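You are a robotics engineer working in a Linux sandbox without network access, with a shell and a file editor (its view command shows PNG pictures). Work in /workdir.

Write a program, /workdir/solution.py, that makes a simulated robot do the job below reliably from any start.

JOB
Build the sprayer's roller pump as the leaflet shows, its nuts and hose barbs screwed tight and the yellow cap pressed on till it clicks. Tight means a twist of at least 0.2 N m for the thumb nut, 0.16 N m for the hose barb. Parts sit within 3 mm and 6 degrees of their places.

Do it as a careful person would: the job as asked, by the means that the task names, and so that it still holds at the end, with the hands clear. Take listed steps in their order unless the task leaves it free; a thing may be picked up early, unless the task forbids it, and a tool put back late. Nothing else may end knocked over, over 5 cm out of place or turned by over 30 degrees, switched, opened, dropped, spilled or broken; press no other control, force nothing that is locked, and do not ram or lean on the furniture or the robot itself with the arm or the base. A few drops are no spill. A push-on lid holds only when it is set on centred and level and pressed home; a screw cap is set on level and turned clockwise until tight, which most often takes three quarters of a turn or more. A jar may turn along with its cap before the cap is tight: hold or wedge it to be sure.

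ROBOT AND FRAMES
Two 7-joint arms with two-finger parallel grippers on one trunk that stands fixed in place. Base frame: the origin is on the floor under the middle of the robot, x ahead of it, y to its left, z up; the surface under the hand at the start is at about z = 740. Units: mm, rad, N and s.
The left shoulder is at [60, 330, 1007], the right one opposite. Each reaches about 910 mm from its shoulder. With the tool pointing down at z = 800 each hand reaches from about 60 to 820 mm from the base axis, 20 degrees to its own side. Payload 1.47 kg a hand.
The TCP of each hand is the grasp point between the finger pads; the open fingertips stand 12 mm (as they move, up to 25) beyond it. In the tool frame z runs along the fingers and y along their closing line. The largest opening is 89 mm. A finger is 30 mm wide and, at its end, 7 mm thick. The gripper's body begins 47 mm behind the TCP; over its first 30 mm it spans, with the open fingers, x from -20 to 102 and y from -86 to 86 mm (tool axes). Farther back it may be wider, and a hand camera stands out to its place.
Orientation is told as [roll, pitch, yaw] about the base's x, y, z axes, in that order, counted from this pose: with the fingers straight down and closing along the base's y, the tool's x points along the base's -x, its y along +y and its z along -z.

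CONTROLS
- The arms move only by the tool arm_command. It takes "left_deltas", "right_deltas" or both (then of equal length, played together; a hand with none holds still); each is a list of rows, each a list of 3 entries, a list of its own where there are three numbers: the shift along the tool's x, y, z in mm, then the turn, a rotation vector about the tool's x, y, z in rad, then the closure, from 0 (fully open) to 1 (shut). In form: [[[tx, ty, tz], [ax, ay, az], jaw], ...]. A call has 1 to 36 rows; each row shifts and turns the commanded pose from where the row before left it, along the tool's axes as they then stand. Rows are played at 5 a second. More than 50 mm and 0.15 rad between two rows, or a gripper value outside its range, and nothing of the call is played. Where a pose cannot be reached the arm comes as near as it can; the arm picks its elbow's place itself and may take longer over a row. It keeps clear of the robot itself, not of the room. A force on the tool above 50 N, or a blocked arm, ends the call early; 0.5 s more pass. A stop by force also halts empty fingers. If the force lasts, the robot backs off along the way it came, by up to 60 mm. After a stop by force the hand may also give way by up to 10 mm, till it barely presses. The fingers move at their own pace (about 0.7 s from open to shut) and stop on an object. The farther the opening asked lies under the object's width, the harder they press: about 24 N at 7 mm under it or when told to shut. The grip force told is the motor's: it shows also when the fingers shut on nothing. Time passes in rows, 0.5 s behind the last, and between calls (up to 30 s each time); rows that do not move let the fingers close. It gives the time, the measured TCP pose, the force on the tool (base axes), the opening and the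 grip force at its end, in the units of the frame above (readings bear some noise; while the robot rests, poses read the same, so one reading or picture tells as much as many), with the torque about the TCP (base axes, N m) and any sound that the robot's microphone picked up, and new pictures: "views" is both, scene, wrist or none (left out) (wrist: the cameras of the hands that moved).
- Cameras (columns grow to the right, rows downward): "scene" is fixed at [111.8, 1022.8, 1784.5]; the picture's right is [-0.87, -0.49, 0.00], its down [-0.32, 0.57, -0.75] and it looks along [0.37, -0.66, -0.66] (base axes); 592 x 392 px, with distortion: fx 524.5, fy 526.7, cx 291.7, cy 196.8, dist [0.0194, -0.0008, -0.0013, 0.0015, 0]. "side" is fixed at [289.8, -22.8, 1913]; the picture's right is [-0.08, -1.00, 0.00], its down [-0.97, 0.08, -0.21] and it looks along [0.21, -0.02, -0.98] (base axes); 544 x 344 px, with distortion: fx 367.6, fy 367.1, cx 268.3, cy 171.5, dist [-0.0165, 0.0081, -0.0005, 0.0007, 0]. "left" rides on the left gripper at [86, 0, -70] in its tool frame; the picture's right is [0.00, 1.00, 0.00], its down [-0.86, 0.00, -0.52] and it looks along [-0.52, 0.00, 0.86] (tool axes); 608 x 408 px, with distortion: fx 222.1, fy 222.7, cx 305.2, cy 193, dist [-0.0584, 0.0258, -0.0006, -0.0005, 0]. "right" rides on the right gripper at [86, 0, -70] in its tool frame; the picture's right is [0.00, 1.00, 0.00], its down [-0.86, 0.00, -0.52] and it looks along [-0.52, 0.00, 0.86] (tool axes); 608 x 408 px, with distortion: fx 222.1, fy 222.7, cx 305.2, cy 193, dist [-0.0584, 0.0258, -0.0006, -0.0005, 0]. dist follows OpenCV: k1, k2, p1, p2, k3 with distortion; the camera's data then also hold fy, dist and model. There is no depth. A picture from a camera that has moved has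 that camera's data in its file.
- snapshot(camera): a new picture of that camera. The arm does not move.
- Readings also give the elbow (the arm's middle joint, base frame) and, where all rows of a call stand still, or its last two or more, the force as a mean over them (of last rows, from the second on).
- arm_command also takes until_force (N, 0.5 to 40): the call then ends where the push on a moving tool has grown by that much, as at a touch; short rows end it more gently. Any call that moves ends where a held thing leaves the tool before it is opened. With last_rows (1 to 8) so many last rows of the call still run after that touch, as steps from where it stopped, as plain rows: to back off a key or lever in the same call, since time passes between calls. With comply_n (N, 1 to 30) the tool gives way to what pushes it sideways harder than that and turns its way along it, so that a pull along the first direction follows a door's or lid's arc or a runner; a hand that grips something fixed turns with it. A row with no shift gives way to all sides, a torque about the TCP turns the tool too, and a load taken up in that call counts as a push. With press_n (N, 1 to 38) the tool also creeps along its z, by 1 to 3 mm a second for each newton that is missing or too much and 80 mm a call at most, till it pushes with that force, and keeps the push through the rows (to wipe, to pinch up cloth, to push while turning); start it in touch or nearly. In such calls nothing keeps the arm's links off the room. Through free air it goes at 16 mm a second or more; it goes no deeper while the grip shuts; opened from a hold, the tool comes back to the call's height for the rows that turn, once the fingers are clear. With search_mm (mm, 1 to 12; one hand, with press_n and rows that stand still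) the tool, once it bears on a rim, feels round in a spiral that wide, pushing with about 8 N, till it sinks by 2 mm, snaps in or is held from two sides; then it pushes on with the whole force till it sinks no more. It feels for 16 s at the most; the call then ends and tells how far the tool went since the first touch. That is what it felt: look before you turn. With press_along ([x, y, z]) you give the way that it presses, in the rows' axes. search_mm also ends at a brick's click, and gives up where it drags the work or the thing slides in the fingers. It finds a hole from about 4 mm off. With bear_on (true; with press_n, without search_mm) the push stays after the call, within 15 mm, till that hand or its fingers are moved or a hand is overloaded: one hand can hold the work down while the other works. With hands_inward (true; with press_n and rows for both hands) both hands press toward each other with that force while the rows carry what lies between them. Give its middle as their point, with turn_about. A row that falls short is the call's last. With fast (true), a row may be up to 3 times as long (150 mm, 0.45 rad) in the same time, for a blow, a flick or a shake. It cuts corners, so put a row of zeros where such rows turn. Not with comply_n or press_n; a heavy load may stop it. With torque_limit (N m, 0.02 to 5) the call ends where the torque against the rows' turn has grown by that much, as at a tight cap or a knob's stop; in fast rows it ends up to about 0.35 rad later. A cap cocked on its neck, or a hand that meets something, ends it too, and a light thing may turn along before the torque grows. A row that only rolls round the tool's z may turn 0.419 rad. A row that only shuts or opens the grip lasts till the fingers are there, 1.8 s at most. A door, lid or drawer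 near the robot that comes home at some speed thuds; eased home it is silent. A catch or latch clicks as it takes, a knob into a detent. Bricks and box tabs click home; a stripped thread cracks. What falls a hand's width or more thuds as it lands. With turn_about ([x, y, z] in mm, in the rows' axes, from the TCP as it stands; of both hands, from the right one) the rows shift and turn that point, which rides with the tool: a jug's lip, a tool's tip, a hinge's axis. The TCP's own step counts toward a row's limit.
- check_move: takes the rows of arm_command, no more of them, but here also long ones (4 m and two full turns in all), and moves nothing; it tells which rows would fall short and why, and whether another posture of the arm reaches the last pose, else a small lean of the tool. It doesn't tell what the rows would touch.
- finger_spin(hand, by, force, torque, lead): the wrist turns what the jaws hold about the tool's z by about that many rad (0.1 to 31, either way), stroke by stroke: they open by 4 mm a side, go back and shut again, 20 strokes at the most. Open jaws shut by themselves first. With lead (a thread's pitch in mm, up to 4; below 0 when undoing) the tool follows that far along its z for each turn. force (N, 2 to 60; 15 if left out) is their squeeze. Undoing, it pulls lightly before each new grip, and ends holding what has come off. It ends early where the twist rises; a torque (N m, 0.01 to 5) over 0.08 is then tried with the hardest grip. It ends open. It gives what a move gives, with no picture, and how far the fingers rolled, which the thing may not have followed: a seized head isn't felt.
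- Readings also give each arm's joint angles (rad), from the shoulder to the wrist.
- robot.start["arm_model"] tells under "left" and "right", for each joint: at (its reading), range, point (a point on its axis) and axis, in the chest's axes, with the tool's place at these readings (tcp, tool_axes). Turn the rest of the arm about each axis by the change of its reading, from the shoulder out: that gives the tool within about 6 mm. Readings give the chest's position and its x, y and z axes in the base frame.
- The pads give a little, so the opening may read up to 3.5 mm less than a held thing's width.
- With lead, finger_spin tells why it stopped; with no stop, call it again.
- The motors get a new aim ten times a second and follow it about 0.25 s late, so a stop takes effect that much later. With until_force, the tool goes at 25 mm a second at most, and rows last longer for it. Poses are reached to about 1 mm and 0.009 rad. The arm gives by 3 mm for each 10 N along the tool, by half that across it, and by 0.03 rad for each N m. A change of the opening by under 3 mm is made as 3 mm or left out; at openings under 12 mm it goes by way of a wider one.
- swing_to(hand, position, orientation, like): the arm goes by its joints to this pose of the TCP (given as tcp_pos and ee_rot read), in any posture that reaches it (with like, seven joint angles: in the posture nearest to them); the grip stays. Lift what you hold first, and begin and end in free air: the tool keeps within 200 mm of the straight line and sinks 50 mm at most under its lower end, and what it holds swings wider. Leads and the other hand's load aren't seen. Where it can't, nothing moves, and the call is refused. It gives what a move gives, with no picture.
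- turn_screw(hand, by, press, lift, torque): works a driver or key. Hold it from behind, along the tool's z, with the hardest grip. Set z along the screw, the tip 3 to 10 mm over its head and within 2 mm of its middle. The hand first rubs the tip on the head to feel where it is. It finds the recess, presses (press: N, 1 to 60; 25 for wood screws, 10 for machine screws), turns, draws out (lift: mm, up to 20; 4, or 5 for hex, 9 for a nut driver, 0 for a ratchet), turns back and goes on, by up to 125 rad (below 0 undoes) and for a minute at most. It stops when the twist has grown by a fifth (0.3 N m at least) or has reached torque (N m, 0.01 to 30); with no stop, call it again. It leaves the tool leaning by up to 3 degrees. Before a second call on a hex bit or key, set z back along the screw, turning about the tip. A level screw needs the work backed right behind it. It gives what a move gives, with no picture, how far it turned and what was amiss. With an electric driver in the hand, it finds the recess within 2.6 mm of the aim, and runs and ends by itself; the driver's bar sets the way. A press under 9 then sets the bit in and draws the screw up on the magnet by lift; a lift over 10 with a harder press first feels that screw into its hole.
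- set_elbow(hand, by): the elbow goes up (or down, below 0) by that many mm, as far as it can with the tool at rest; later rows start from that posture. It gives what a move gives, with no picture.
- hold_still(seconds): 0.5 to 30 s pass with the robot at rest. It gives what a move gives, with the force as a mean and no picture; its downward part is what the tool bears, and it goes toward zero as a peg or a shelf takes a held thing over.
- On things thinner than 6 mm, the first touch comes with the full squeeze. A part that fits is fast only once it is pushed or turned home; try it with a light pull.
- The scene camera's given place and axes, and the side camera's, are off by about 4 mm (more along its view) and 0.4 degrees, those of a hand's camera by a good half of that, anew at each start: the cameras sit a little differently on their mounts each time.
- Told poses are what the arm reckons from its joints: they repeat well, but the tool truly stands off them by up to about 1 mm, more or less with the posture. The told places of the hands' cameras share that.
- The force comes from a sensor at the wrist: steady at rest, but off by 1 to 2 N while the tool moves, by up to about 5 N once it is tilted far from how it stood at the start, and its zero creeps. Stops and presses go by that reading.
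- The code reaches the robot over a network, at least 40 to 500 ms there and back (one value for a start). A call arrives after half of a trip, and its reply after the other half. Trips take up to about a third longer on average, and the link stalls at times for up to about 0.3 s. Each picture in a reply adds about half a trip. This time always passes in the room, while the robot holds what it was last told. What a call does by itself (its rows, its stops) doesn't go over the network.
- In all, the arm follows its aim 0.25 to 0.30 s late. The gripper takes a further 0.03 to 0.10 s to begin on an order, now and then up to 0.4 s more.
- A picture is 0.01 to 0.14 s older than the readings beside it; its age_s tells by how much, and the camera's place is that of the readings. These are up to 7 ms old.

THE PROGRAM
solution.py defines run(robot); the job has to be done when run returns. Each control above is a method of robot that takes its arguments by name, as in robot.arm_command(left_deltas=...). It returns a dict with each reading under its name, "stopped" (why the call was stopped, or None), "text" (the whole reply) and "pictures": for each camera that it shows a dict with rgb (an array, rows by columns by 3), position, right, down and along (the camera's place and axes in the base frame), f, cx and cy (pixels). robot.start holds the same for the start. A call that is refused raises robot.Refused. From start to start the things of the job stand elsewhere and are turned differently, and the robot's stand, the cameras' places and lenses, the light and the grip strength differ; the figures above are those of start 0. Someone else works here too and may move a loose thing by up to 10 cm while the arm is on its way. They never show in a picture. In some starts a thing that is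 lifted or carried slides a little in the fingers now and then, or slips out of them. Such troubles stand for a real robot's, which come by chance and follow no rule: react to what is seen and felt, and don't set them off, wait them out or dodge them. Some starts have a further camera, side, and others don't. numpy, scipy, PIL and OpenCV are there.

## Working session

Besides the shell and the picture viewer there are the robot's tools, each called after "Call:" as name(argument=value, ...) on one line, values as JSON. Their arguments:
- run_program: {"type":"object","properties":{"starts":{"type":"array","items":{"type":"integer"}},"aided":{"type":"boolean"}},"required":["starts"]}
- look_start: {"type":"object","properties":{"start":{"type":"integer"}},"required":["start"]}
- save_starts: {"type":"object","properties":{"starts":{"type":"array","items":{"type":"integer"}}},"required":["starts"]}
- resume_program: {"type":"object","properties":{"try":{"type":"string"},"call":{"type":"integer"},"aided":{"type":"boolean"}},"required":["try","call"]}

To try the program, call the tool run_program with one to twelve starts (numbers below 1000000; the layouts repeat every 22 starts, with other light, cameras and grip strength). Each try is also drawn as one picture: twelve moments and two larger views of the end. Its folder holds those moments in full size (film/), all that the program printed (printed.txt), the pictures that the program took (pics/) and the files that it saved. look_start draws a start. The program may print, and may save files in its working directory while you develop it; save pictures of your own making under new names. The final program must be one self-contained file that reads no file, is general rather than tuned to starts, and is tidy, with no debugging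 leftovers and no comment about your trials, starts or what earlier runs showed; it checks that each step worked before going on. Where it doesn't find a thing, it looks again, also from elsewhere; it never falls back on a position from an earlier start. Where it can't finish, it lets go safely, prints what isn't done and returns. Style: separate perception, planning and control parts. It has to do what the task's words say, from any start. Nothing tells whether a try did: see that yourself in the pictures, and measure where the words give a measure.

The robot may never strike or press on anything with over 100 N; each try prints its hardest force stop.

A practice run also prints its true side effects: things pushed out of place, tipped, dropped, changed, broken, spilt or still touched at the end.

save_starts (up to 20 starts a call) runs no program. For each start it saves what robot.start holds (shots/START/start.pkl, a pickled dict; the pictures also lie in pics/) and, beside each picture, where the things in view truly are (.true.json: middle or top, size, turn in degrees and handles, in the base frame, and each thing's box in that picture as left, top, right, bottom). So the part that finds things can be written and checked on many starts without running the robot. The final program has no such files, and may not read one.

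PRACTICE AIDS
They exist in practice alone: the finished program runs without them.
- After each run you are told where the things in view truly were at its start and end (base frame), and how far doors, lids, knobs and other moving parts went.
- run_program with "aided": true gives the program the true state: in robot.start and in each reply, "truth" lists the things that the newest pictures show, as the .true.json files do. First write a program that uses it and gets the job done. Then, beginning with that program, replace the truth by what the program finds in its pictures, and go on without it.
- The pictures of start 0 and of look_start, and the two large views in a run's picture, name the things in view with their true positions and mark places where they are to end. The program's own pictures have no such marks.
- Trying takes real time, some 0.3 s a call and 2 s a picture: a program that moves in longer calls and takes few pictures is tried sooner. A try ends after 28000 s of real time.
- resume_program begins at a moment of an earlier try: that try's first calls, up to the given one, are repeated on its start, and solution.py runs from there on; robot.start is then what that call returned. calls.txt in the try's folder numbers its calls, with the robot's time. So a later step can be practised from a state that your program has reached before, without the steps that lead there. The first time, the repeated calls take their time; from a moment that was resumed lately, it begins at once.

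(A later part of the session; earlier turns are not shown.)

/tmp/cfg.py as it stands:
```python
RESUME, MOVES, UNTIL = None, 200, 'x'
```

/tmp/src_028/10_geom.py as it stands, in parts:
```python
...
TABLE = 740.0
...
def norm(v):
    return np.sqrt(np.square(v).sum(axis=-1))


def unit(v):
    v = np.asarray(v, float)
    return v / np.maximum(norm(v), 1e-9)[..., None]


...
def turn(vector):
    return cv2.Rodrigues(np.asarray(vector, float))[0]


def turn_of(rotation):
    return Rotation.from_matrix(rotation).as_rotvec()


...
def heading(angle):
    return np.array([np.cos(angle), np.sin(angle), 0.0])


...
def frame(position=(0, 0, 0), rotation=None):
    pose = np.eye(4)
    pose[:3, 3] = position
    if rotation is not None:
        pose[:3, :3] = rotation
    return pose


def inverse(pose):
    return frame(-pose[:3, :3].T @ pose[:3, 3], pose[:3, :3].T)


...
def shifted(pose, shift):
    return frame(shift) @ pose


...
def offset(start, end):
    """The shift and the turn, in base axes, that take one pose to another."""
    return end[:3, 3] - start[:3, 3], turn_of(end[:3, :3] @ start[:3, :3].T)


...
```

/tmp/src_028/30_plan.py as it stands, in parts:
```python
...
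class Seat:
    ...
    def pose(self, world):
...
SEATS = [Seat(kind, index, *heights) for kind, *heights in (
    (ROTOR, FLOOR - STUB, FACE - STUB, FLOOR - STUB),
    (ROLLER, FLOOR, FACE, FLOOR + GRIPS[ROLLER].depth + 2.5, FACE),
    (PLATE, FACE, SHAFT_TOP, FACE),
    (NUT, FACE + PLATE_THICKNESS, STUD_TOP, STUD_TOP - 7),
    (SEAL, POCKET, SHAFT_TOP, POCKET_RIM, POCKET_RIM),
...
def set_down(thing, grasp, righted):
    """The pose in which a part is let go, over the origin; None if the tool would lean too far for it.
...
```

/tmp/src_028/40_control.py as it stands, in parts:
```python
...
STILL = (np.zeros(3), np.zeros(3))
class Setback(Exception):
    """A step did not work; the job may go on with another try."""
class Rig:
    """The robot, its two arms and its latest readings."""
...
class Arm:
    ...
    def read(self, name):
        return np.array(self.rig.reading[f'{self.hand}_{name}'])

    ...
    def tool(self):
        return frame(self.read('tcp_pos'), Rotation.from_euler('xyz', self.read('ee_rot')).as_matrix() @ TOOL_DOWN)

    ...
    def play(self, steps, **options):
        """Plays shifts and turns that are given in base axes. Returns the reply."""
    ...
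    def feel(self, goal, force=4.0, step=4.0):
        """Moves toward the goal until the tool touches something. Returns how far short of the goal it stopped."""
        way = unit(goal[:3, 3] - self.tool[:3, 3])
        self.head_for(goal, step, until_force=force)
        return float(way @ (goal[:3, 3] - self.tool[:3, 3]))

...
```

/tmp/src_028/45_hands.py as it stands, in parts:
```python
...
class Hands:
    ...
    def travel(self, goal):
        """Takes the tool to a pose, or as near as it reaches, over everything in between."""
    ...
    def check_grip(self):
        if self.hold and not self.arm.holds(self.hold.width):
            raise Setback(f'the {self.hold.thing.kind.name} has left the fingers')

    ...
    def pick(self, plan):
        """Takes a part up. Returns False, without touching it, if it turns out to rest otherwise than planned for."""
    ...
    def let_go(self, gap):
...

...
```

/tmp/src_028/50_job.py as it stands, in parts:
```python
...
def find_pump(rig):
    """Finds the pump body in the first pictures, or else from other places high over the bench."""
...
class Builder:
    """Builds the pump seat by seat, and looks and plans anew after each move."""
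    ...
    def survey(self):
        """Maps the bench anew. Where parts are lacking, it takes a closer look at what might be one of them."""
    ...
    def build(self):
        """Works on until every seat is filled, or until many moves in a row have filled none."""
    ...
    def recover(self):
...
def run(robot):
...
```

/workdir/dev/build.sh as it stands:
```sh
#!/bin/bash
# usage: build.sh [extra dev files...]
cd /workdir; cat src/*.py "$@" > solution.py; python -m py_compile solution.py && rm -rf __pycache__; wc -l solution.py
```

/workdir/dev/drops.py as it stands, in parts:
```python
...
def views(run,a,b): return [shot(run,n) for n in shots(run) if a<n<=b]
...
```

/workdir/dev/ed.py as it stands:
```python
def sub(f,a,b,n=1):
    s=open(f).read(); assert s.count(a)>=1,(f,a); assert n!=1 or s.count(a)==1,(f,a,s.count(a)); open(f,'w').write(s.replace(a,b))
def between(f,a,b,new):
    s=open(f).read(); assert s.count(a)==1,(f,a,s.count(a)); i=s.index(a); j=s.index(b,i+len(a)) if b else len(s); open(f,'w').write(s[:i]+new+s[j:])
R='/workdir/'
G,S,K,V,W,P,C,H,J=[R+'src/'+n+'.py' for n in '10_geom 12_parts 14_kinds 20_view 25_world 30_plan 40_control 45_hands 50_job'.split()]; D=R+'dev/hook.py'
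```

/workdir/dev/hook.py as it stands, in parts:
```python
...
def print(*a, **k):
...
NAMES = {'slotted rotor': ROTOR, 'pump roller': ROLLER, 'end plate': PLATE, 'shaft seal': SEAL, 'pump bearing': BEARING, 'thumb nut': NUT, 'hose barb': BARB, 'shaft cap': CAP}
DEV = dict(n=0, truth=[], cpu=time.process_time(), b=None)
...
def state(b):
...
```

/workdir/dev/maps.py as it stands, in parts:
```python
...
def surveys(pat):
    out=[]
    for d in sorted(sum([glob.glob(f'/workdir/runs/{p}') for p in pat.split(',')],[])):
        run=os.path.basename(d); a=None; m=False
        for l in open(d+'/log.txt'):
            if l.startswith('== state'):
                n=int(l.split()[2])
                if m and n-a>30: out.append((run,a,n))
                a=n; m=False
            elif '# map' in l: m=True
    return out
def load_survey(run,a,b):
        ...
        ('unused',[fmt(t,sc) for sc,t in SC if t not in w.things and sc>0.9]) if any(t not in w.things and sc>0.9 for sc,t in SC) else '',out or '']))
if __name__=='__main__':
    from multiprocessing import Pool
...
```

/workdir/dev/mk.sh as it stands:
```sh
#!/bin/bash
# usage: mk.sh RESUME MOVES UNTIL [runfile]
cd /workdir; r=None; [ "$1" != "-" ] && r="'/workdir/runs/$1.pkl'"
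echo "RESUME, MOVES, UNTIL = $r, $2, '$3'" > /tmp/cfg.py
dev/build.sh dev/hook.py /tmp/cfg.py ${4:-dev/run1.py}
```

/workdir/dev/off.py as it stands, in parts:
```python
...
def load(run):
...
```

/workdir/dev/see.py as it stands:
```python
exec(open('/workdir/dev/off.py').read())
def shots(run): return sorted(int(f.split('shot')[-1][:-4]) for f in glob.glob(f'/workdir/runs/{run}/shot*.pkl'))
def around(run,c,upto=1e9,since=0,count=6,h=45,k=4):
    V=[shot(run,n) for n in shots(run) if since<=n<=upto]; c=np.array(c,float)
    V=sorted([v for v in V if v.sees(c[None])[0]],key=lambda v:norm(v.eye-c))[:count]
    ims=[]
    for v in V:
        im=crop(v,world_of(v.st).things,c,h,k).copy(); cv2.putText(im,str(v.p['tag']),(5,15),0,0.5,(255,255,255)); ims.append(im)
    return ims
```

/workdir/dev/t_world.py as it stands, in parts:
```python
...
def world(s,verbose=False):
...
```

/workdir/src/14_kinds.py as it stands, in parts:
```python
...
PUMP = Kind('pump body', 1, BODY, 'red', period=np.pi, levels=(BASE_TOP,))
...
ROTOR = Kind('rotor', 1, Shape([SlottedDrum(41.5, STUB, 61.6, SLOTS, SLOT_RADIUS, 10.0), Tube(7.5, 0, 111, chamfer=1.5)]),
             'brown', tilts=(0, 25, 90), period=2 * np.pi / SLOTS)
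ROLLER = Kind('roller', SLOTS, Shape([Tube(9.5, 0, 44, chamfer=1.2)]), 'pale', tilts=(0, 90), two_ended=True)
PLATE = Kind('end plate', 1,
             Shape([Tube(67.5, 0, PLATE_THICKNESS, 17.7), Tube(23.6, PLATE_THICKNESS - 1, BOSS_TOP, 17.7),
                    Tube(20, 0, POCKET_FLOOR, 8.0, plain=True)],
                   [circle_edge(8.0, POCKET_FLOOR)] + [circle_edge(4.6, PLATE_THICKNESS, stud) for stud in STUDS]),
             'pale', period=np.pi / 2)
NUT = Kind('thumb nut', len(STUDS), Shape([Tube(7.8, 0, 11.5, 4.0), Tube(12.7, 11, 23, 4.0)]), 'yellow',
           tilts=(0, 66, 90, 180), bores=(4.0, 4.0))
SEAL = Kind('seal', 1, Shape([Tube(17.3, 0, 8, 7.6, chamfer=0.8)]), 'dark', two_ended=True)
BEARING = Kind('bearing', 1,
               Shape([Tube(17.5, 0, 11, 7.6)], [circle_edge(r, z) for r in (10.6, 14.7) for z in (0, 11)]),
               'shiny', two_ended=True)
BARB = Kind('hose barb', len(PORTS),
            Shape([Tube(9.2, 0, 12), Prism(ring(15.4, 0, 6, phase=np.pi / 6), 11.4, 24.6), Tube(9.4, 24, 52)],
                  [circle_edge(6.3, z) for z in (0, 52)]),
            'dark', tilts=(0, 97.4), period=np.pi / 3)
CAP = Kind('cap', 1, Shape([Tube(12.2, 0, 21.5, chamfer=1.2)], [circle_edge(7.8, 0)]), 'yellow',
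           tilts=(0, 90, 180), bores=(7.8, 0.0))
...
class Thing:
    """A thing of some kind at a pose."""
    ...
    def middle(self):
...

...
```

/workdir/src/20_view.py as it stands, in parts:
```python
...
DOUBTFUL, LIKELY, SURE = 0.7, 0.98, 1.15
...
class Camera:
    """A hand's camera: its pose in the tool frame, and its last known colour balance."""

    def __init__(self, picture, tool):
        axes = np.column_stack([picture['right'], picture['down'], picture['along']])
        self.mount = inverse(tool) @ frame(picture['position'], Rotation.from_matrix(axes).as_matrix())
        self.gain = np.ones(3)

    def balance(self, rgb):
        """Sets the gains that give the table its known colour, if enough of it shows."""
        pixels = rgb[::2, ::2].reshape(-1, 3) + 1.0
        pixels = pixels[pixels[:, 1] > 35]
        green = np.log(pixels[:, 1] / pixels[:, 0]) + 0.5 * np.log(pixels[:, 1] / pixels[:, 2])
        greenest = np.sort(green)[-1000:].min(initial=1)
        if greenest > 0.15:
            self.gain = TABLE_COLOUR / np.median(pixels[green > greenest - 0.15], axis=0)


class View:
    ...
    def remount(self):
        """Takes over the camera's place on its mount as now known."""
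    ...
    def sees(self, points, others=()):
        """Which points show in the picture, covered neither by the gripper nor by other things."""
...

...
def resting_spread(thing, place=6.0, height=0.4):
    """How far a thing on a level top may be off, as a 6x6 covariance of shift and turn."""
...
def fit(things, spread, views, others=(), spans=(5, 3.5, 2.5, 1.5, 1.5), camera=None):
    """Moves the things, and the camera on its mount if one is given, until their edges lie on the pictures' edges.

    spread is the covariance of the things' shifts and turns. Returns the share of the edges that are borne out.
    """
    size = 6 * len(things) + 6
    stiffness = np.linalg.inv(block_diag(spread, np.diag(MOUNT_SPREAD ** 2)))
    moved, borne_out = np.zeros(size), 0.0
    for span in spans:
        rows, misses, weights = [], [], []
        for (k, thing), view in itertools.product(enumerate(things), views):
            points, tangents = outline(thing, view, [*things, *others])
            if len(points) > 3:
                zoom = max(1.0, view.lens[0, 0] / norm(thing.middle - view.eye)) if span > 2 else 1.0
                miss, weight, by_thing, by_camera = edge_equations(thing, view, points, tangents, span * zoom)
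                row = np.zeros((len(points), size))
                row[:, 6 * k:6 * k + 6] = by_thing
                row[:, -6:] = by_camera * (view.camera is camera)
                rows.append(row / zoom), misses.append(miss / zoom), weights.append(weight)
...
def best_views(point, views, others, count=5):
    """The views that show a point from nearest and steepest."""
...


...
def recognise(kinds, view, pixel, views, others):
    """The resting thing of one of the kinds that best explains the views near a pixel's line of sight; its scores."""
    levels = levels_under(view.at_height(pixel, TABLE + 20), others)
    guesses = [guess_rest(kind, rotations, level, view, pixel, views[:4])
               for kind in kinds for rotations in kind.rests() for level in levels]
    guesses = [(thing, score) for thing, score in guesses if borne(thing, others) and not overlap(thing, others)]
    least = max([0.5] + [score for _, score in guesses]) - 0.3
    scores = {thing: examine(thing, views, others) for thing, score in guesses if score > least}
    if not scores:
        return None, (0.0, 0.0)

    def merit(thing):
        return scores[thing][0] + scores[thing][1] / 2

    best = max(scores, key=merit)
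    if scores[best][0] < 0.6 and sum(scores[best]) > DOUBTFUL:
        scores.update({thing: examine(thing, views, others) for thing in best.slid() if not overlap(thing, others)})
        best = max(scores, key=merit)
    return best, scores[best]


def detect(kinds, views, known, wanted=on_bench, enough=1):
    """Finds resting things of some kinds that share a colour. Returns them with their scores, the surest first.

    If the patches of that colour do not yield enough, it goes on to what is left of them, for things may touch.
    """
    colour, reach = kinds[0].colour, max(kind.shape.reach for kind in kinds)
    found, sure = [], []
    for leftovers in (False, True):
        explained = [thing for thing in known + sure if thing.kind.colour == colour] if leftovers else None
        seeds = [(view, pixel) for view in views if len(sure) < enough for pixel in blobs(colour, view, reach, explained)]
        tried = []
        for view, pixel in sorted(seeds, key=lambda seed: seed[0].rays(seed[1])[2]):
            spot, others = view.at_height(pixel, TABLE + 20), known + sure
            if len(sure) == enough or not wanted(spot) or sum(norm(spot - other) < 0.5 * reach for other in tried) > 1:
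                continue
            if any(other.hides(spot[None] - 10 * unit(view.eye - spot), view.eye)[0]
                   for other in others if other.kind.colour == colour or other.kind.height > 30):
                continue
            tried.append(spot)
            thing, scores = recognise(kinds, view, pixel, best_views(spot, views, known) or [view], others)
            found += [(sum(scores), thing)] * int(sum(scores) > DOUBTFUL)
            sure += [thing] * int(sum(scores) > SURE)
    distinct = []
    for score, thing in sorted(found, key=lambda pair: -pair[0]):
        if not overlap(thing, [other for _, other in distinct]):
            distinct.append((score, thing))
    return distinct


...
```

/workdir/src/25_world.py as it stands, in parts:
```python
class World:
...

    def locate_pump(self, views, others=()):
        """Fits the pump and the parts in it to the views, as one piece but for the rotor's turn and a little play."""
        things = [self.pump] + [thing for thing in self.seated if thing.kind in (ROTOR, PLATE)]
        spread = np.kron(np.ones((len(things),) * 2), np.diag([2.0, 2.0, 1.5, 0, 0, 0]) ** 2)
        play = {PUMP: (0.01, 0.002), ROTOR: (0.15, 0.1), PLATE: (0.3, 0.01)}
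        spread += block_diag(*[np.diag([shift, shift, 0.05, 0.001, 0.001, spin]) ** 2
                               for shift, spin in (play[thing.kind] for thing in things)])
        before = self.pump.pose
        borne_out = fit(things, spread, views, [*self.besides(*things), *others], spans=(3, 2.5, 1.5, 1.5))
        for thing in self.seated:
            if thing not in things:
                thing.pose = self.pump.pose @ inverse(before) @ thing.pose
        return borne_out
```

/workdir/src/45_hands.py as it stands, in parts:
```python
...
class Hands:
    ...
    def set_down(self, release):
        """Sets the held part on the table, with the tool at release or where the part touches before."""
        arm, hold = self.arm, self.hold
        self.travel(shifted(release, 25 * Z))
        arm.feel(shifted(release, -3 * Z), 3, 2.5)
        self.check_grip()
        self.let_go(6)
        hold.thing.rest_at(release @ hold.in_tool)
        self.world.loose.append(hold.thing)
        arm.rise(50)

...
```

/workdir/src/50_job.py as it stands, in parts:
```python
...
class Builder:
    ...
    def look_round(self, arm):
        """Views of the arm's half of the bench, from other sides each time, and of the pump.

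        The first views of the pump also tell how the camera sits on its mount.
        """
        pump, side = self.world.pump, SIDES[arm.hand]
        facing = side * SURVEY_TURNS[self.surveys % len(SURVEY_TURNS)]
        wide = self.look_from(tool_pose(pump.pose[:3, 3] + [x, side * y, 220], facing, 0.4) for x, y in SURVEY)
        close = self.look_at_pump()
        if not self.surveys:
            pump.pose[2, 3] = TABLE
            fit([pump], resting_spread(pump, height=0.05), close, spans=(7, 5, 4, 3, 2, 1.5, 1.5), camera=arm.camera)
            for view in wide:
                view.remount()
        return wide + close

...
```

View /tmp/a.png

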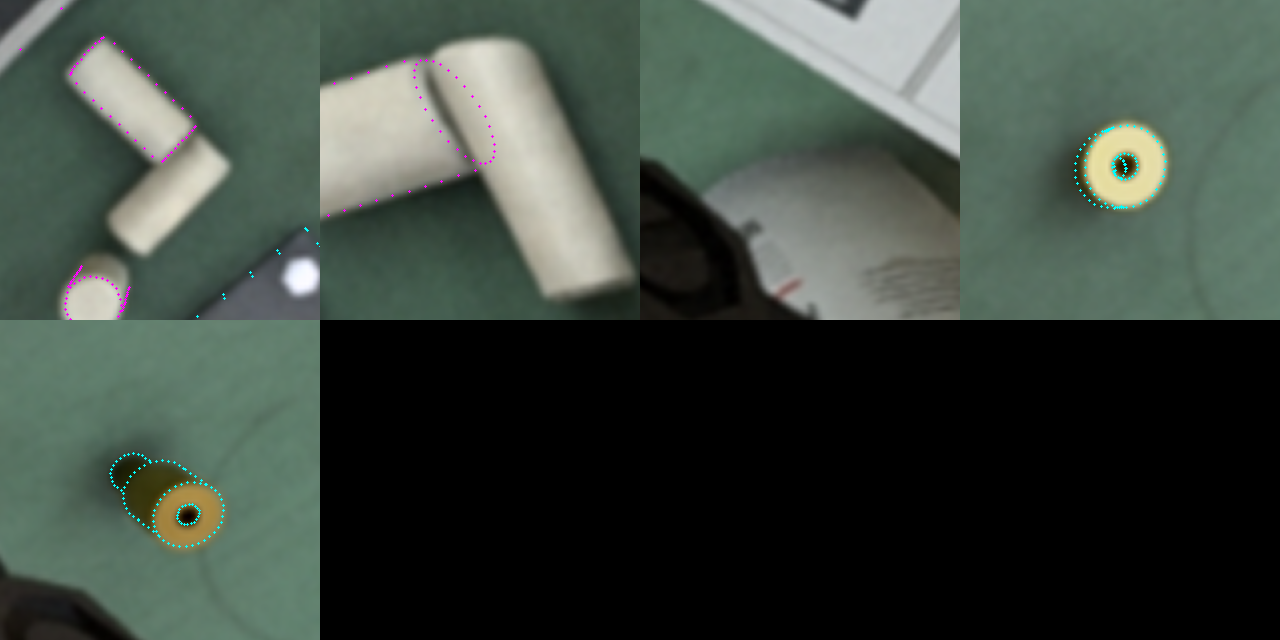

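```bash
cd /workdir; cat > /tmp/e.py <<'E'
exec(open('/workdir/dev/ed.py').read())
sub(V,"""            thing, scores = recognise(kinds, view, pixel, best_views(spot, views, known) or [view], others)
            found += [(sum(scores), thing)] * int(sum(scores) > DOUBTFUL)
            sure += [thing] * int(sum(scores) > SURE)
""","""            witnesses = best_views(spot, views, known) or [view]
            thing, score = recognise(kinds, view, pixel, witnesses, others)
            if score > DOUBTFUL and wanted(thing.middle):
                found.append((score if len(witnesses) > 1 else min(score, LIKELY), thing))
                sure += [thing] * int(found[-1][0] > SURE)
""")
sub(V,"return None, (0.0, 0.0)","return None, 0.0")
sub(V,"    return best, scores[best]","    return best, sum(scores[best])")
sub(V,"line of sight; its scores.","line of sight; its score.")
E
python /tmp/e.py
cat > dev/calib.py <<'E'
_m=__name__; __name__='x'
exec(open('/workdir/dev/maps.py').read())
def calib_case(run):
    k=surveys(run)[0]; V,w,T=load_survey(*k); a=pickle.load(open(f'/workdir/runs/{run}/state0.pkl','rb')); cams={v.hand:v.camera for v in V}
    for h in cams: cams[h].mount=a['arms'][h][2].copy()
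    for v in V: v.remount()
    return V,Thing(PUMP,a['pump']),T,cams,a
def errors(V,T,pump):
    E=[]
    for t in T:
        k=NAMES[t['name']]
        if t['tilt']<3 and k in (ROLLER,NUT,BEARING,SEAL):
            for v in V:
                th=Thing(k,frame(np.array(t['centre'])*[1,1,0]+Z*(TABLE+(4 if t['centre'][2]==766 else 0))))
                if v.sees(th.middle[None],[pump])[0] and unit(v.eye-th.middle)[2]>0.7:
                    if fit([th],resting_spread(th,6,0.01),[v],[pump])>0.6: E.append((th.middle-t['centre'])[:2])
    E=np.array(E); return 'n%d med %.2f p90 %.2f'%(len(E),np.median(norm(E)),np.percentile(norm(E),90))
def one(run):
    V,pump,T,cams,a=calib_case(run); out=[run[-7:]]
    for h in (V[0].hand,V[-1].hand):
        own=[v for v in V if v.hand==h]; pump.pose[2,3]=TABLE
        for rep in range(REP):
            sc=fit([pump],resting_spread(pump,height=0.05),own[-4:],spans=(7,5,4,3,2,1.5,1.5),camera=cams[h])
        for v in own: v.remount()
        d=inverse(a['arms'][h][2])@cams[h].mount
        out+=['|',h[0],'%.2f'%sc,d[:3,3].round(1),np.degrees(turn_of(d[:3,:3])),errors(own,T,pump)]
    return ' '.join(map(str,out))
REP=1
if _m=='__main__':
    from multiprocessing import Pool
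    REP=int(sys.argv[2])
    with Pool(2) as p:
        for r in p.imap(one,sorted(os.path.basename(d) for x in sys.argv[1].split(',') for d in glob.glob('/workdir/runs/'+x))): print(re.sub(' +',' ',r))
E
export OMP_NUM_THREADS=1 OPENBLAS_NUM_THREADS=1; python dev/calib.py "028*" 1; python dev/calib.py "028_start40" 3
```

```text
Traceback (most recent call last):
  File "/workdir/dev/calib.py", line 33, in <module>
    for r in p.imap(one,sorted(os.path.basename(d) for x in sys.argv[1].split(',') for d in glob.glob('/workdir/runs/'+x))): print(re.sub(' +',' ',r))
             ~~~~~~^^^^^^^^^^^^^^^^^^^^^^^^^^^^^^^^^^^^^^^^^^^^^^^^^^^^^^^^^^^^^^^^^^^^^^^^^^^^^^^^^^^^^^^^^^^^^^^^^^^^^^^^
_pickle.PicklingError: Can't pickle <function one at 0x7f7b13ee53a0>: import of module 'x' failed
Traceback (most recent call last):
  File "/workdir/dev/calib.py", line 33, in <module>
    for r in p.imap(one,sorted(os.path.basename(d) for x in sys.argv[1].split(',') for d in glob.glob('/workdir/runs/'+x))): print(re.sub(' +',' ',r))
             ~~~~~~^^^^^^^^^^^^^^^^^^^^^^^^^^^^^^^^^^^^^^^^^^^^^^^^^^^^^^^^^^^^^^^^^^^^^^^^^^^^^^^^^^^^^^^^^^^^^^^^^^^^^^^^
_pickle.PicklingError: Can't pickle <function one at 0x7fecb44b13a0>: import of module 'x' failed
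```

```bash
cd /workdir; sed -i "s|^exec(open('/workdir/dev/maps.py').read())|exec(open('/workdir/dev/maps.py').read()); __name__=_m|" dev/calib.py; export OMP_NUM_THREADS=1 OPENBLAS_NUM_THREADS=1; python dev/calib.py "028*" 1; python dev/calib.py "028_start40" 3
```

```text
start35 | r 0.87 [ 0.8 -0.5 -3.2] [-0.06 -0.08 -0.1 ] n47 med 0.95 p90 1.38 | l 0.87 [ 0.2 -2.1 -1.1] [-0.33 -0.08 -0.05] n20 med 0.66 p90 1.27
start36 | r 0.85 [-2.2 -0.2 -1.1] [0.08 0.19 0.12] n47 med 0.98 p90 1.55 | l 0.88 [ 0. -1.4 0.3] [0.02 0.05 0.05] n18 med 0.65 p90 1.80
start37 | r 0.85 [-1. 2.6 -1.3] [-0.03 0.4 0.25] n44 med 0.77 p90 1.31 | l 0.88 [0.1 0.7 1.8] [0.19 0.09 0.09] n27 med 0.52 p90 1.11
start38 | r 0.85 [-0.2 0.1 -0.8] [-0.08 -0.05 -0.05] n48 med 0.68 p90 1.26 | l 0.88 [-1.8 -0.4 -4.8] [0.01 0.02 0.05] n34 med 0.71 p90 1.33
start39 | r 0.86 [-3.2 0.5 -0.7] [-0.04 -0.04 0.04] n49 med 0.63 p90 1.41 | l 0.89 [2.5 0.2 2. ] [-0.22 -0.07 -0.06] n35 med 0.52 p90 1.46
start40 | r 0.35 [-0.1 -2. 5.8] [-0.25 0.4 0.26] n46 med 3.21 p90 4.35 | l 0.81 [ 4. -0.4 3.3] [-0.07 0.02 -0.07] n37 med 0.94 p90 1.76
start41 | r 0.87 [ 2.5 3.4 -1.9] [-0.43 0.06 0.01] n42 med 0.73 p90 1.36 | l 0.86 [ 0.8 -1.1 4.5] [-0.16 -0.04 0.03] n24 med 0.95 p90 1.47
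start42 | r 0.82 [ 1.5 -0.1 1.5] [ 0.05 -0.11 -0.16] n45 med 0.87 p90 1.57 | l 0.87 [-0.2 -0.7 -2.9] [ 0.12 -0.12 -0.04] n20 med 0.63 p90 1.35
start43 | r 0.88 [-0.4 -0.8 3.1] [-0.11 0.17 0.16] n50 med 1.07 p90 1.92 | l 0.85 [1.7 1.3 2.5] [0.02 0.15 0.06] n21 med 0.54 p90 1.24
start44 | r 0.89 [-0.8 1.5 4.6] [-0.1 -0.1 -0.09] n38 med 0.99 p90 1.65 | l 0.83 [1.5 0.2 5. ] [-0.07 0.01 -0.02] n18 med 0.42 p90 0.91
start40 | r 0.83 [ 2.4 -2.2 6.8] [ 0.04 0.5 -0.04] n48 med 0.84 p90 1.33 | l 0.81 [ 4. -0.5 3.3] [-0.08 0.01 -0.08] n38 med 0.89 p90 1.71
```

```bash
cd /workdir; cat > /tmp/h.py <<'E'
_n=__name__; __name__='x'
exec(open('/workdir/dev/calib.py').read()); __name__=_n
def tr(run):
    V,pump,T,cams,a=calib_case(run); rng=np.random.default_rng(1); out=[]; p0=pump.pose.copy()
    h=V[0].hand; own=[v for v in V if v.hand==h][-4:]; good=V[0].st['arms'][h][2]
    cams[h].mount=good.copy(); [v.remount() for v in own]; pump.pose=V[0].st['pump'].copy()
    for _ in range(3): fit([pump],resting_spread(pump,height=0.05),own,spans=(7,5,4,3,2,1.5,1.5),camera=cams[h])
    good=cams[h].mount.copy(); pg=pump.pose.copy()
    for spans in ((7,5,4,3,2,1.5,1.5),(12,9,7,5,3.5,2.5,1.5,1.5)):
        res=[]
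        rng=np.random.default_rng(int(run[-2:]))
        for k in range(10):
            cams[h].mount=good@frame(unit(rng.normal(size=3)*[1,1,1.5])*11,turn(unit(rng.normal(size=3))*0.012)); [v.remount() for v in own]
            pump.pose=shifted(pg,unit(rng.normal(size=3)*[1,1,0])*7); pump.pose[2,3]=TABLE
            for rep in range(6):
                sc=fit([pump],resting_spread(pump,height=0.05),own,spans=spans,camera=cams[h])
                if sc>0.75: break
            d=inverse(good)@cams[h].mount; res.append('%d:%.1f'%(rep+1,norm(d[:3,3])))
        out.append(' '.join(res))
    return run[-2:]+' '+'  |  '.join(out)
from multiprocessing import Pool
with Pool(2) as p:
    for r in p.imap(tr,['028_start40','028_start35','028_start38','028_start42']): print(r)
E
export OMP_NUM_THREADS=1 OPENBLAS_NUM_THREADS=1; time python /tmp/h.py
```

```text
40 5:0.7 4:1.0 2:0.3 4:0.8 4:0.5 3:0.7 4:0.4 6:10.0 4:0.6 3:0.8  |  2:0.5 2:0.8 1:0.3 2:0.7 2:0.4 1:0.7 2:0.5 3:0.3 2:0.3 2:0.5
35 2:0.8 3:0.4 3:0.4 3:0.4 4:0.7 4:0.5 4:0.8 4:1.0 5:0.9 3:1.2  |  1:0.9 2:0.2 1:1.0 1:0.4 2:0.7 2:0.5 2:0.9 2:1.0 2:1.2 1:1.2
38 5:1.1 6:14.5 6:0.5 4:0.6 3:1.2 3:0.7 3:0.1 2:0.7 6:8.4 6:0.5  |  2:0.8 2:0.7 2:0.5 2:0.6 2:1.0 2:0.4 2:0.1 1:0.8 2:0.6 2:0.4
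42 3:0.2 5:0.6 6:7.7 4:0.1 6:8.1 4:0.4 6:8.0 4:1.1 6:12.6 3:0.8  |  1:0.1 2:0.5 3:0.5 2:0.2 2:0.1 2:0.3 3:0.4 2:0.9 2:0.2 1:0.9
real	0m51.095s
user	1m34.055s
sys	0m0.236s
```

```bash
cd /workdir; export OMP_NUM_THREADS=1 OPENBLAS_NUM_THREADS=1; sed -i 's/spans=(7,5,4,3,2,1.5,1.5)/spans=(12,9,7,5,3.5,2.5,1.5,1.5)/' dev/calib.py; python dev/calib.py "028*,025*" 4 | sed 's/\[[^]]*\]//g' | paste - - 
```

```text
start23 | r 0.86   n43 med 1.87 p90 2.68 | l 0.88   n25 med 0.60 p90 1.21	start24 | r 0.83   n44 med 0.61 p90 1.19 | l 0.87   n30 med 1.43 p90 3.07
start25 | r 0.84   n44 med 0.57 p90 1.08 | l 0.85   n17 med 1.38 p90 1.68	start26 | r 0.86   n40 med 0.91 p90 1.67 | l 0.89   n18 med 1.07 p90 1.76
start27 | r 0.79   n42 med 0.66 p90 1.37 | l 0.85   n25 med 0.83 p90 1.92	start28 | r 0.85   n42 med 0.94 p90 1.47 | l 0.83   n15 med 1.04 p90 1.98
start35 | r 0.87   n47 med 0.89 p90 1.46 | l 0.87   n20 med 0.69 p90 1.37	start36 | r 0.85   n47 med 1.08 p90 1.66 | l 0.88   n18 med 0.66 p90 1.86
start37 | r 0.85   n45 med 0.83 p90 1.43 | l 0.88   n27 med 0.59 p90 1.04	start38 | r 0.85   n49 med 0.64 p90 1.15 | l 0.88   n34 med 0.69 p90 1.29
start39 | r 0.86   n49 med 0.66 p90 1.47 | l 0.90   n35 med 0.53 p90 1.75	start40 | r 0.84   n48 med 1.32 p90 1.91 | l 0.81   n38 med 0.87 p90 1.69
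start41 | r 0.87   n42 med 0.88 p90 1.43 | l 0.86   n24 med 0.94 p90 1.54	start42 | r 0.82   n45 med 1.21 p90 2.12 | l 0.87   n20 med 0.61 p90 1.56
start43 | r 0.87   n50 med 1.34 p90 2.25 | l 0.84   n21 med 0.51 p90 1.22	start44 | r 0.89   n38 med 1.06 p90 1.84 | l 0.83   n18 med 0.43 p90 0.91
```

```bash
cd /workdir; cat > /tmp/e.py <<'E'
exec(open('/workdir/dev/ed.py').read())
sub(V,'''    """A hand's camera: its pose in the tool frame, and its last known colour balance."""''','''    """A hand's camera: its pose in the tool frame, as told and as now known, and its last known colour balance."""''')
sub(V,"""        self.mount = inverse(tool) @ frame(picture['position'], Rotation.from_matrix(axes).as_matrix())
        self.gain = np.ones(3)
""","""        self.told_mount = inverse(tool) @ frame(picture['position'], Rotation.from_matrix(axes).as_matrix())
        self.mount, self.gain = self.told_mount, np.ones(3)
""")
sub(V,"""    moved, borne_out = np.zeros(size), 0.0
""","""    moved, borne_out = np.zeros(size), 0.0
    if camera:
        moved[-6:] = np.concatenate(offset(np.eye(4), inverse(camera.told_mount) @ camera.mount))
""")
sub(W,"""    def locate_pump(self, views, others=()):""",'''    def calibrate(self, views):
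        """Finds how a camera sits on its mount, from its views of the bare pump body from all sides."""
        for _ in range(2):
            for _ in range(4):
                self.pump.pose[2, 3] = TABLE
                if fit([self.pump], resting_spread(self.pump, height=0.05), views,
                       spans=(12, 9, 7, 5, 3.5, 2.5, 1.5, 1.5), camera=views[0].camera) > 0.7:
                    break

    def locate_pump(self, views, others=()):''')
sub(J,"""            pump.pose[2, 3] = TABLE
            fit([pump], resting_spread(pump, height=0.05), close, spans=(7, 5, 4, 3, 2, 1.5, 1.5), camera=arm.camera)
""","""            self.world.calibrate(close)
""")
sub(D+'calib.py' if not D.endswith('.py') else '/workdir/dev/calib.py',"cams[h].mount=a['arms'][h][2].copy()","cams[h].told_mount=cams[h].mount=a['arms'][h][2].copy()")
E
python /tmp/e.py; cat dev/ed.py; export OMP_NUM_THREADS=1 OPENBLAS_NUM_THREADS=1; python dev/calib.py "028*,025*" 2 | sed 's/\[[^]]*\]//g' | paste - - 
```

```text
def sub(f,a,b,n=1):
    s=open(f).read(); assert s.count(a)>=1,(f,a); assert n!=1 or s.count(a)==1,(f,a,s.count(a)); open(f,'w').write(s.replace(a,b))
def between(f,a,b,new):
    s=open(f).read(); assert s.count(a)==1,(f,a,s.count(a)); i=s.index(a); j=s.index(b,i+len(a)) if b else len(s); open(f,'w').write(s[:i]+new+s[j:])
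R='/workdir/'
G,S,K,V,W,P,C,H,J=[R+'src/'+n+'.py' for n in '10_geom 12_parts 14_kinds 20_view 25_world 30_plan 40_control 45_hands 50_job'.split()]; D=R+'dev/hook.py'
start23 | r 0.87   n43 med 1.89 p90 2.72 | l 0.88   n25 med 0.66 p90 1.26	start24 | r 0.83   n44 med 0.56 p90 1.15 | l 0.86   n30 med 1.54 p90 3.18
start25 | r 0.84   n44 med 0.56 p90 1.04 | l 0.85   n17 med 1.34 p90 1.63	start26 | r 0.86   n40 med 0.84 p90 1.53 | l 0.89   n18 med 1.11 p90 1.78
start27 | r 0.78   n42 med 0.63 p90 1.34 | l 0.85   n25 med 0.91 p90 2.00	start28 | r 0.85   n42 med 0.87 p90 1.39 | l 0.83   n15 med 1.02 p90 1.96
start35 | r 0.87   n47 med 1.00 p90 1.40 | l 0.87   n20 med 0.66 p90 1.27	start36 | r 0.86   n47 med 0.98 p90 1.55 | l 0.88   n18 med 0.65 p90 1.80
start37 | r 0.85   n44 med 0.78 p90 1.29 | l 0.88   n27 med 0.51 p90 1.10	start38 | r 0.85   n48 med 0.67 p90 1.26 | l 0.88   n34 med 0.71 p90 1.32
start39 | r 0.86   n49 med 0.65 p90 1.42 | l 0.89   n35 med 0.52 p90 1.43	start40 | r 0.84   n48 med 0.70 p90 1.18 | l 0.81   n38 med 0.97 p90 1.74
start41 | r 0.87   n42 med 0.73 p90 1.37 | l 0.86   n24 med 0.94 p90 1.46	start42 | r 0.82   n45 med 0.88 p90 1.56 | l 0.87   n20 med 0.63 p90 1.36
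start43 | r 0.87   n50 med 1.06 p90 1.91 | l 0.85   n21 med 0.54 p90 1.22	start44 | r 0.89   n38 med 1.00 p90 1.66 | l 0.83   n18 med 0.41 p90 0.89
```

```bash
cd /workdir; cat dev/x7.py | head -30; cat dev/run1.py; head -c 600 runs/028_start38/printed.txt; ls runs/028_start38 | grep -v -E "^(shot|state)"
```

```text
def fling(b, rng, target, height, lean):
    arm = b.hands.arm
    bearing = azimuth(target - arm.kinematics.shoulder); way = heading(rng.uniform(0, 6.28))
    b.hands.travel(tool_pose(target - 110 * way + (height + 35) * Z, bearing + rng.uniform(-1, 1), lean))
    v = rng.choice([10, 30, 45]); rows = []; aim = arm.aim; w = b.hands.hold.width
    for i in range(4):
        rows.append([((way * v) @ aim[:3, :3]).tolist(), [0, 0, 0], 1 - (arm.opening if i < 2 else w + 30) / WIDEST])
    b.rig.call('arm_command', **{f'{arm.hand}_deltas': rows}); arm.opening = w + 30; b.hands.hold = None
    arm.play([STILL] * 3); arm.aim = arm.tool
def run(robot):
    try:
        rig = Rig(robot); b = Builder(rig, find_pump(rig)); DEV['b'] = b; b.survey(); w, P = b.world, b.planner
        rng = np.random.default_rng(int(rig.arms['left'].tool[0, 3] * 10))
        todo = [t for k in (CAP, NUT, BARB, SEAL, BEARING, ROLLER) for t in [t for t in w.loose if t.kind is k][:(1 if k is ROLLER else 4)]]
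        used = []
        for t in todo:
            for hand in sorted(rig.arms, key=lambda h: norm(t.middle - P.arms[h].shoulder)):
                g = next(P.free_grasps(hand, t, neat_grasps(t)), None)
                if g: break
            if not g: continue
            try:
                b.hands.pick(Plan(hand, t, g, g.tool, 0))
                spots, _ = P.free_spots(t, [hand]); spots = [s for s in spots if all(norm(s - u) > 70 for u in used)]
                s = spots[rng.integers(min(len(spots), 25))]; used.append(s)
                fling(b, rng, s, rng.uniform(65, 170), rng.choice([0, 0, 0.5, 0.9]))
                print('   # flung', t.kind.name, s)
            except Setback as e:
                print('Setback', e); b.recover()
        pickle.dump(state(b), open(f"state{DEV['n']}.pkl", 'wb')); n0 = DEV['n']
        b.survey(); pickle.dump(state(b), open(f"state{DEV['n']}.pkl", 'wb'))
_run = run
def run(robot):
    try:
        if not RESUME: return _run(robot)
        b = restore(robot, RESUME); b.build(); b.hands.stand_clear(); print('The pump: seats left', len(b.open_seats))
    except KeyboardInterrupt: pass
    except Exception: print(traceback.format_exc(), loud=True)
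122 Setback: the left arm did not get there: stopped (left hand): the held thing left the tool; the commanded pose is now the measured one.
265 Setback: the fingers touched something by the roller.
324 Setback: the roller is not where it was.
383 Setback: the fingers touched something by the roller.
434 Setback: the fingers touched something by the roller.
488 Setback: the fingers touched something by the roller.
546 Setback: the roller is not where it was.
595 Setback: the fingers touched something by the roller.
654 Setback: the fingers touched something by the roller.
698 Not done: roller 7calls.txt
film
film.png
log.txt
pics
printed.txt
solution.py
```

```bash
cd /workdir; cat > /tmp/e.py <<'E'
exec(open('/workdir/dev/ed.py').read())
between(W,"    def calibrate(self, views):","    def locate_pump",'''    def calibrate(self, views):
        """Finds how a camera sits on its mount, from its views of the bare pump body from all sides."""
        for _ in range(5):
            self.pump.pose[2, 3] = TABLE
            fit([self.pump], resting_spread(self.pump, height=0.05), views, spans=(12, 9, 7, 5, 3.5, 2.5, 1.5, 1.5),
                camera=views[0].camera)

''')
sub(H,"""        self.travel(shifted(release, 25 * Z))
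        arm.feel(shifted(release, -3 * Z), 3, 2.5)
        self.check_grip()
""","""        self.travel(shifted(release, 55 * Z))
        short = arm.feel(shifted(release, -3 * Z), 3, 2.5)
        self.check_grip()
        if short > 18:
            raise Setback(f'something is in the way of the {hold.thing.kind.name}')
""")
E
python /tmp/e.py
cat > dev/x8.py <<'E'
def layout_of(w):
    best = []
    for s in range(22):
        try: d = pickle.load(open(f'/workdir/dev/worlds/{s}.pkl', 'rb'))
        except Exception: continue
        best.append((sum(min(norm(t.pose[:3, 3] - p[:3, 3]) for n, p, _ in d['loose']) for t in w.loose), s))
    return min(best)[1]
def drop_over(b, rng, kind, spread):
    w, P, H = b.world, b.planner, b.hands
    for _ in range(5):
        things = [t for t in w.loose if t.kind is kind and not getattr(t, 'used', 0)]
        plan = things and P.plan(things, [s for s in SEATS if s.kind is kind], H.arm.hand)
        if not plan: return
        try:
            if not H.pick(plan): continue
            if not plan.seat: H.set_down(plan.release); continue
            seat = plan.seat; off = spread * rng.uniform(0, 1) * heading(rng.uniform(0, 6.28))
            goal = shifted(plan.release, (seat.entry - seat.release + rng.uniform(45, 70)) * Z + off)
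            if kind is NUT: goal = shifted(goal, 0.4 * (w.pump.middle - goal[:3, 3]) * [1, 1, 0] + 30 * Z)
            if kind is ROLLER or kind is BARB: goal = shifted(goal, 25 * Z)
            H.travel(goal); H.let_go(8); H.arm.play([STILL] * 3); print('   # dropped', kind.name, off); return
        except Setback as e:
            print('Setback', e); b.recover(); b.survey()
def save(b): pickle.dump(state(b), open(f"state{DEV['n']}.pkl", 'wb')); print('== state', DEV['n'])
def seat_kinds(b, kinds):
    b.open_seats[:] = [s for s in SEATS if s.kind in kinds]; b.rollers_settled = True; b.build()
    b.open_seats[:] = [s for s in SEATS if s.kind not in kinds]
def run(robot):
    try:
        rig = Rig(robot); b = Builder(rig, find_pump(rig)); DEV['b'] = b; save(b); b.survey(); w = b.world; save(b)
        rng = np.random.default_rng(int(rig.arms['left'].tool[0, 3] * 10)); mode = MODES[layout_of(w)]; print('mode', mode, loud=True)
        if mode == 'D': drop_over(b, rng, ROTOR, 25)
        if mode == 'B': seat_kinds(b, [ROTOR]); drop_over(b, rng, PLATE, 25)
        if mode == 'A':
            seat_kinds(b, [ROTOR])
            for k in range(6):
                drop_over(b, rng, ROLLER, 35)
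                if k == 2: save(b); b.survey(); save(b)
        if mode == 'C':
            seat_kinds(b, [ROTOR, PLATE])
            for k in (NUT, NUT, SEAL, BARB): drop_over(b, rng, k, 25)
            save(b); b.survey(); save(b)
            for k in (NUT, BEARING, CAP): drop_over(b, rng, k, 25)
        save(b); b.survey(); save(b)
    except Exception: print(traceback.format_exc(), loud=True)
MODES = dict(zip(range(22), 'ACBDACBDCABDACBDACBDAC'))
E
dev/mk.sh - 200 x dev/x8.py; python -c "print([(s,s%22,'ACBDACBDCABDACBDACBDAC'[s%22]) for s in (148,107,101,136,146,144,149,143,122,119,150,118,128,141,115,102,109,137,133,152)])"
```

```text
2300 solution.py
[(148, 16, 'A'), (107, 19, 'D'), (101, 13, 'C'), (136, 4, 'A'), (146, 14, 'B'), (144, 12, 'A'), (149, 17, 'C'), (143, 11, 'D'), (122, 12, 'A'), (119, 9, 'A'), (150, 18, 'B'), (118, 8, 'C'), (128, 18, 'B'), (141, 9, 'A'), (115, 5, 'C'), (102, 14, 'B'), (109, 21, 'C'), (137, 5, 'C'), (133, 1, 'C'), (152, 20, 'A')]
```

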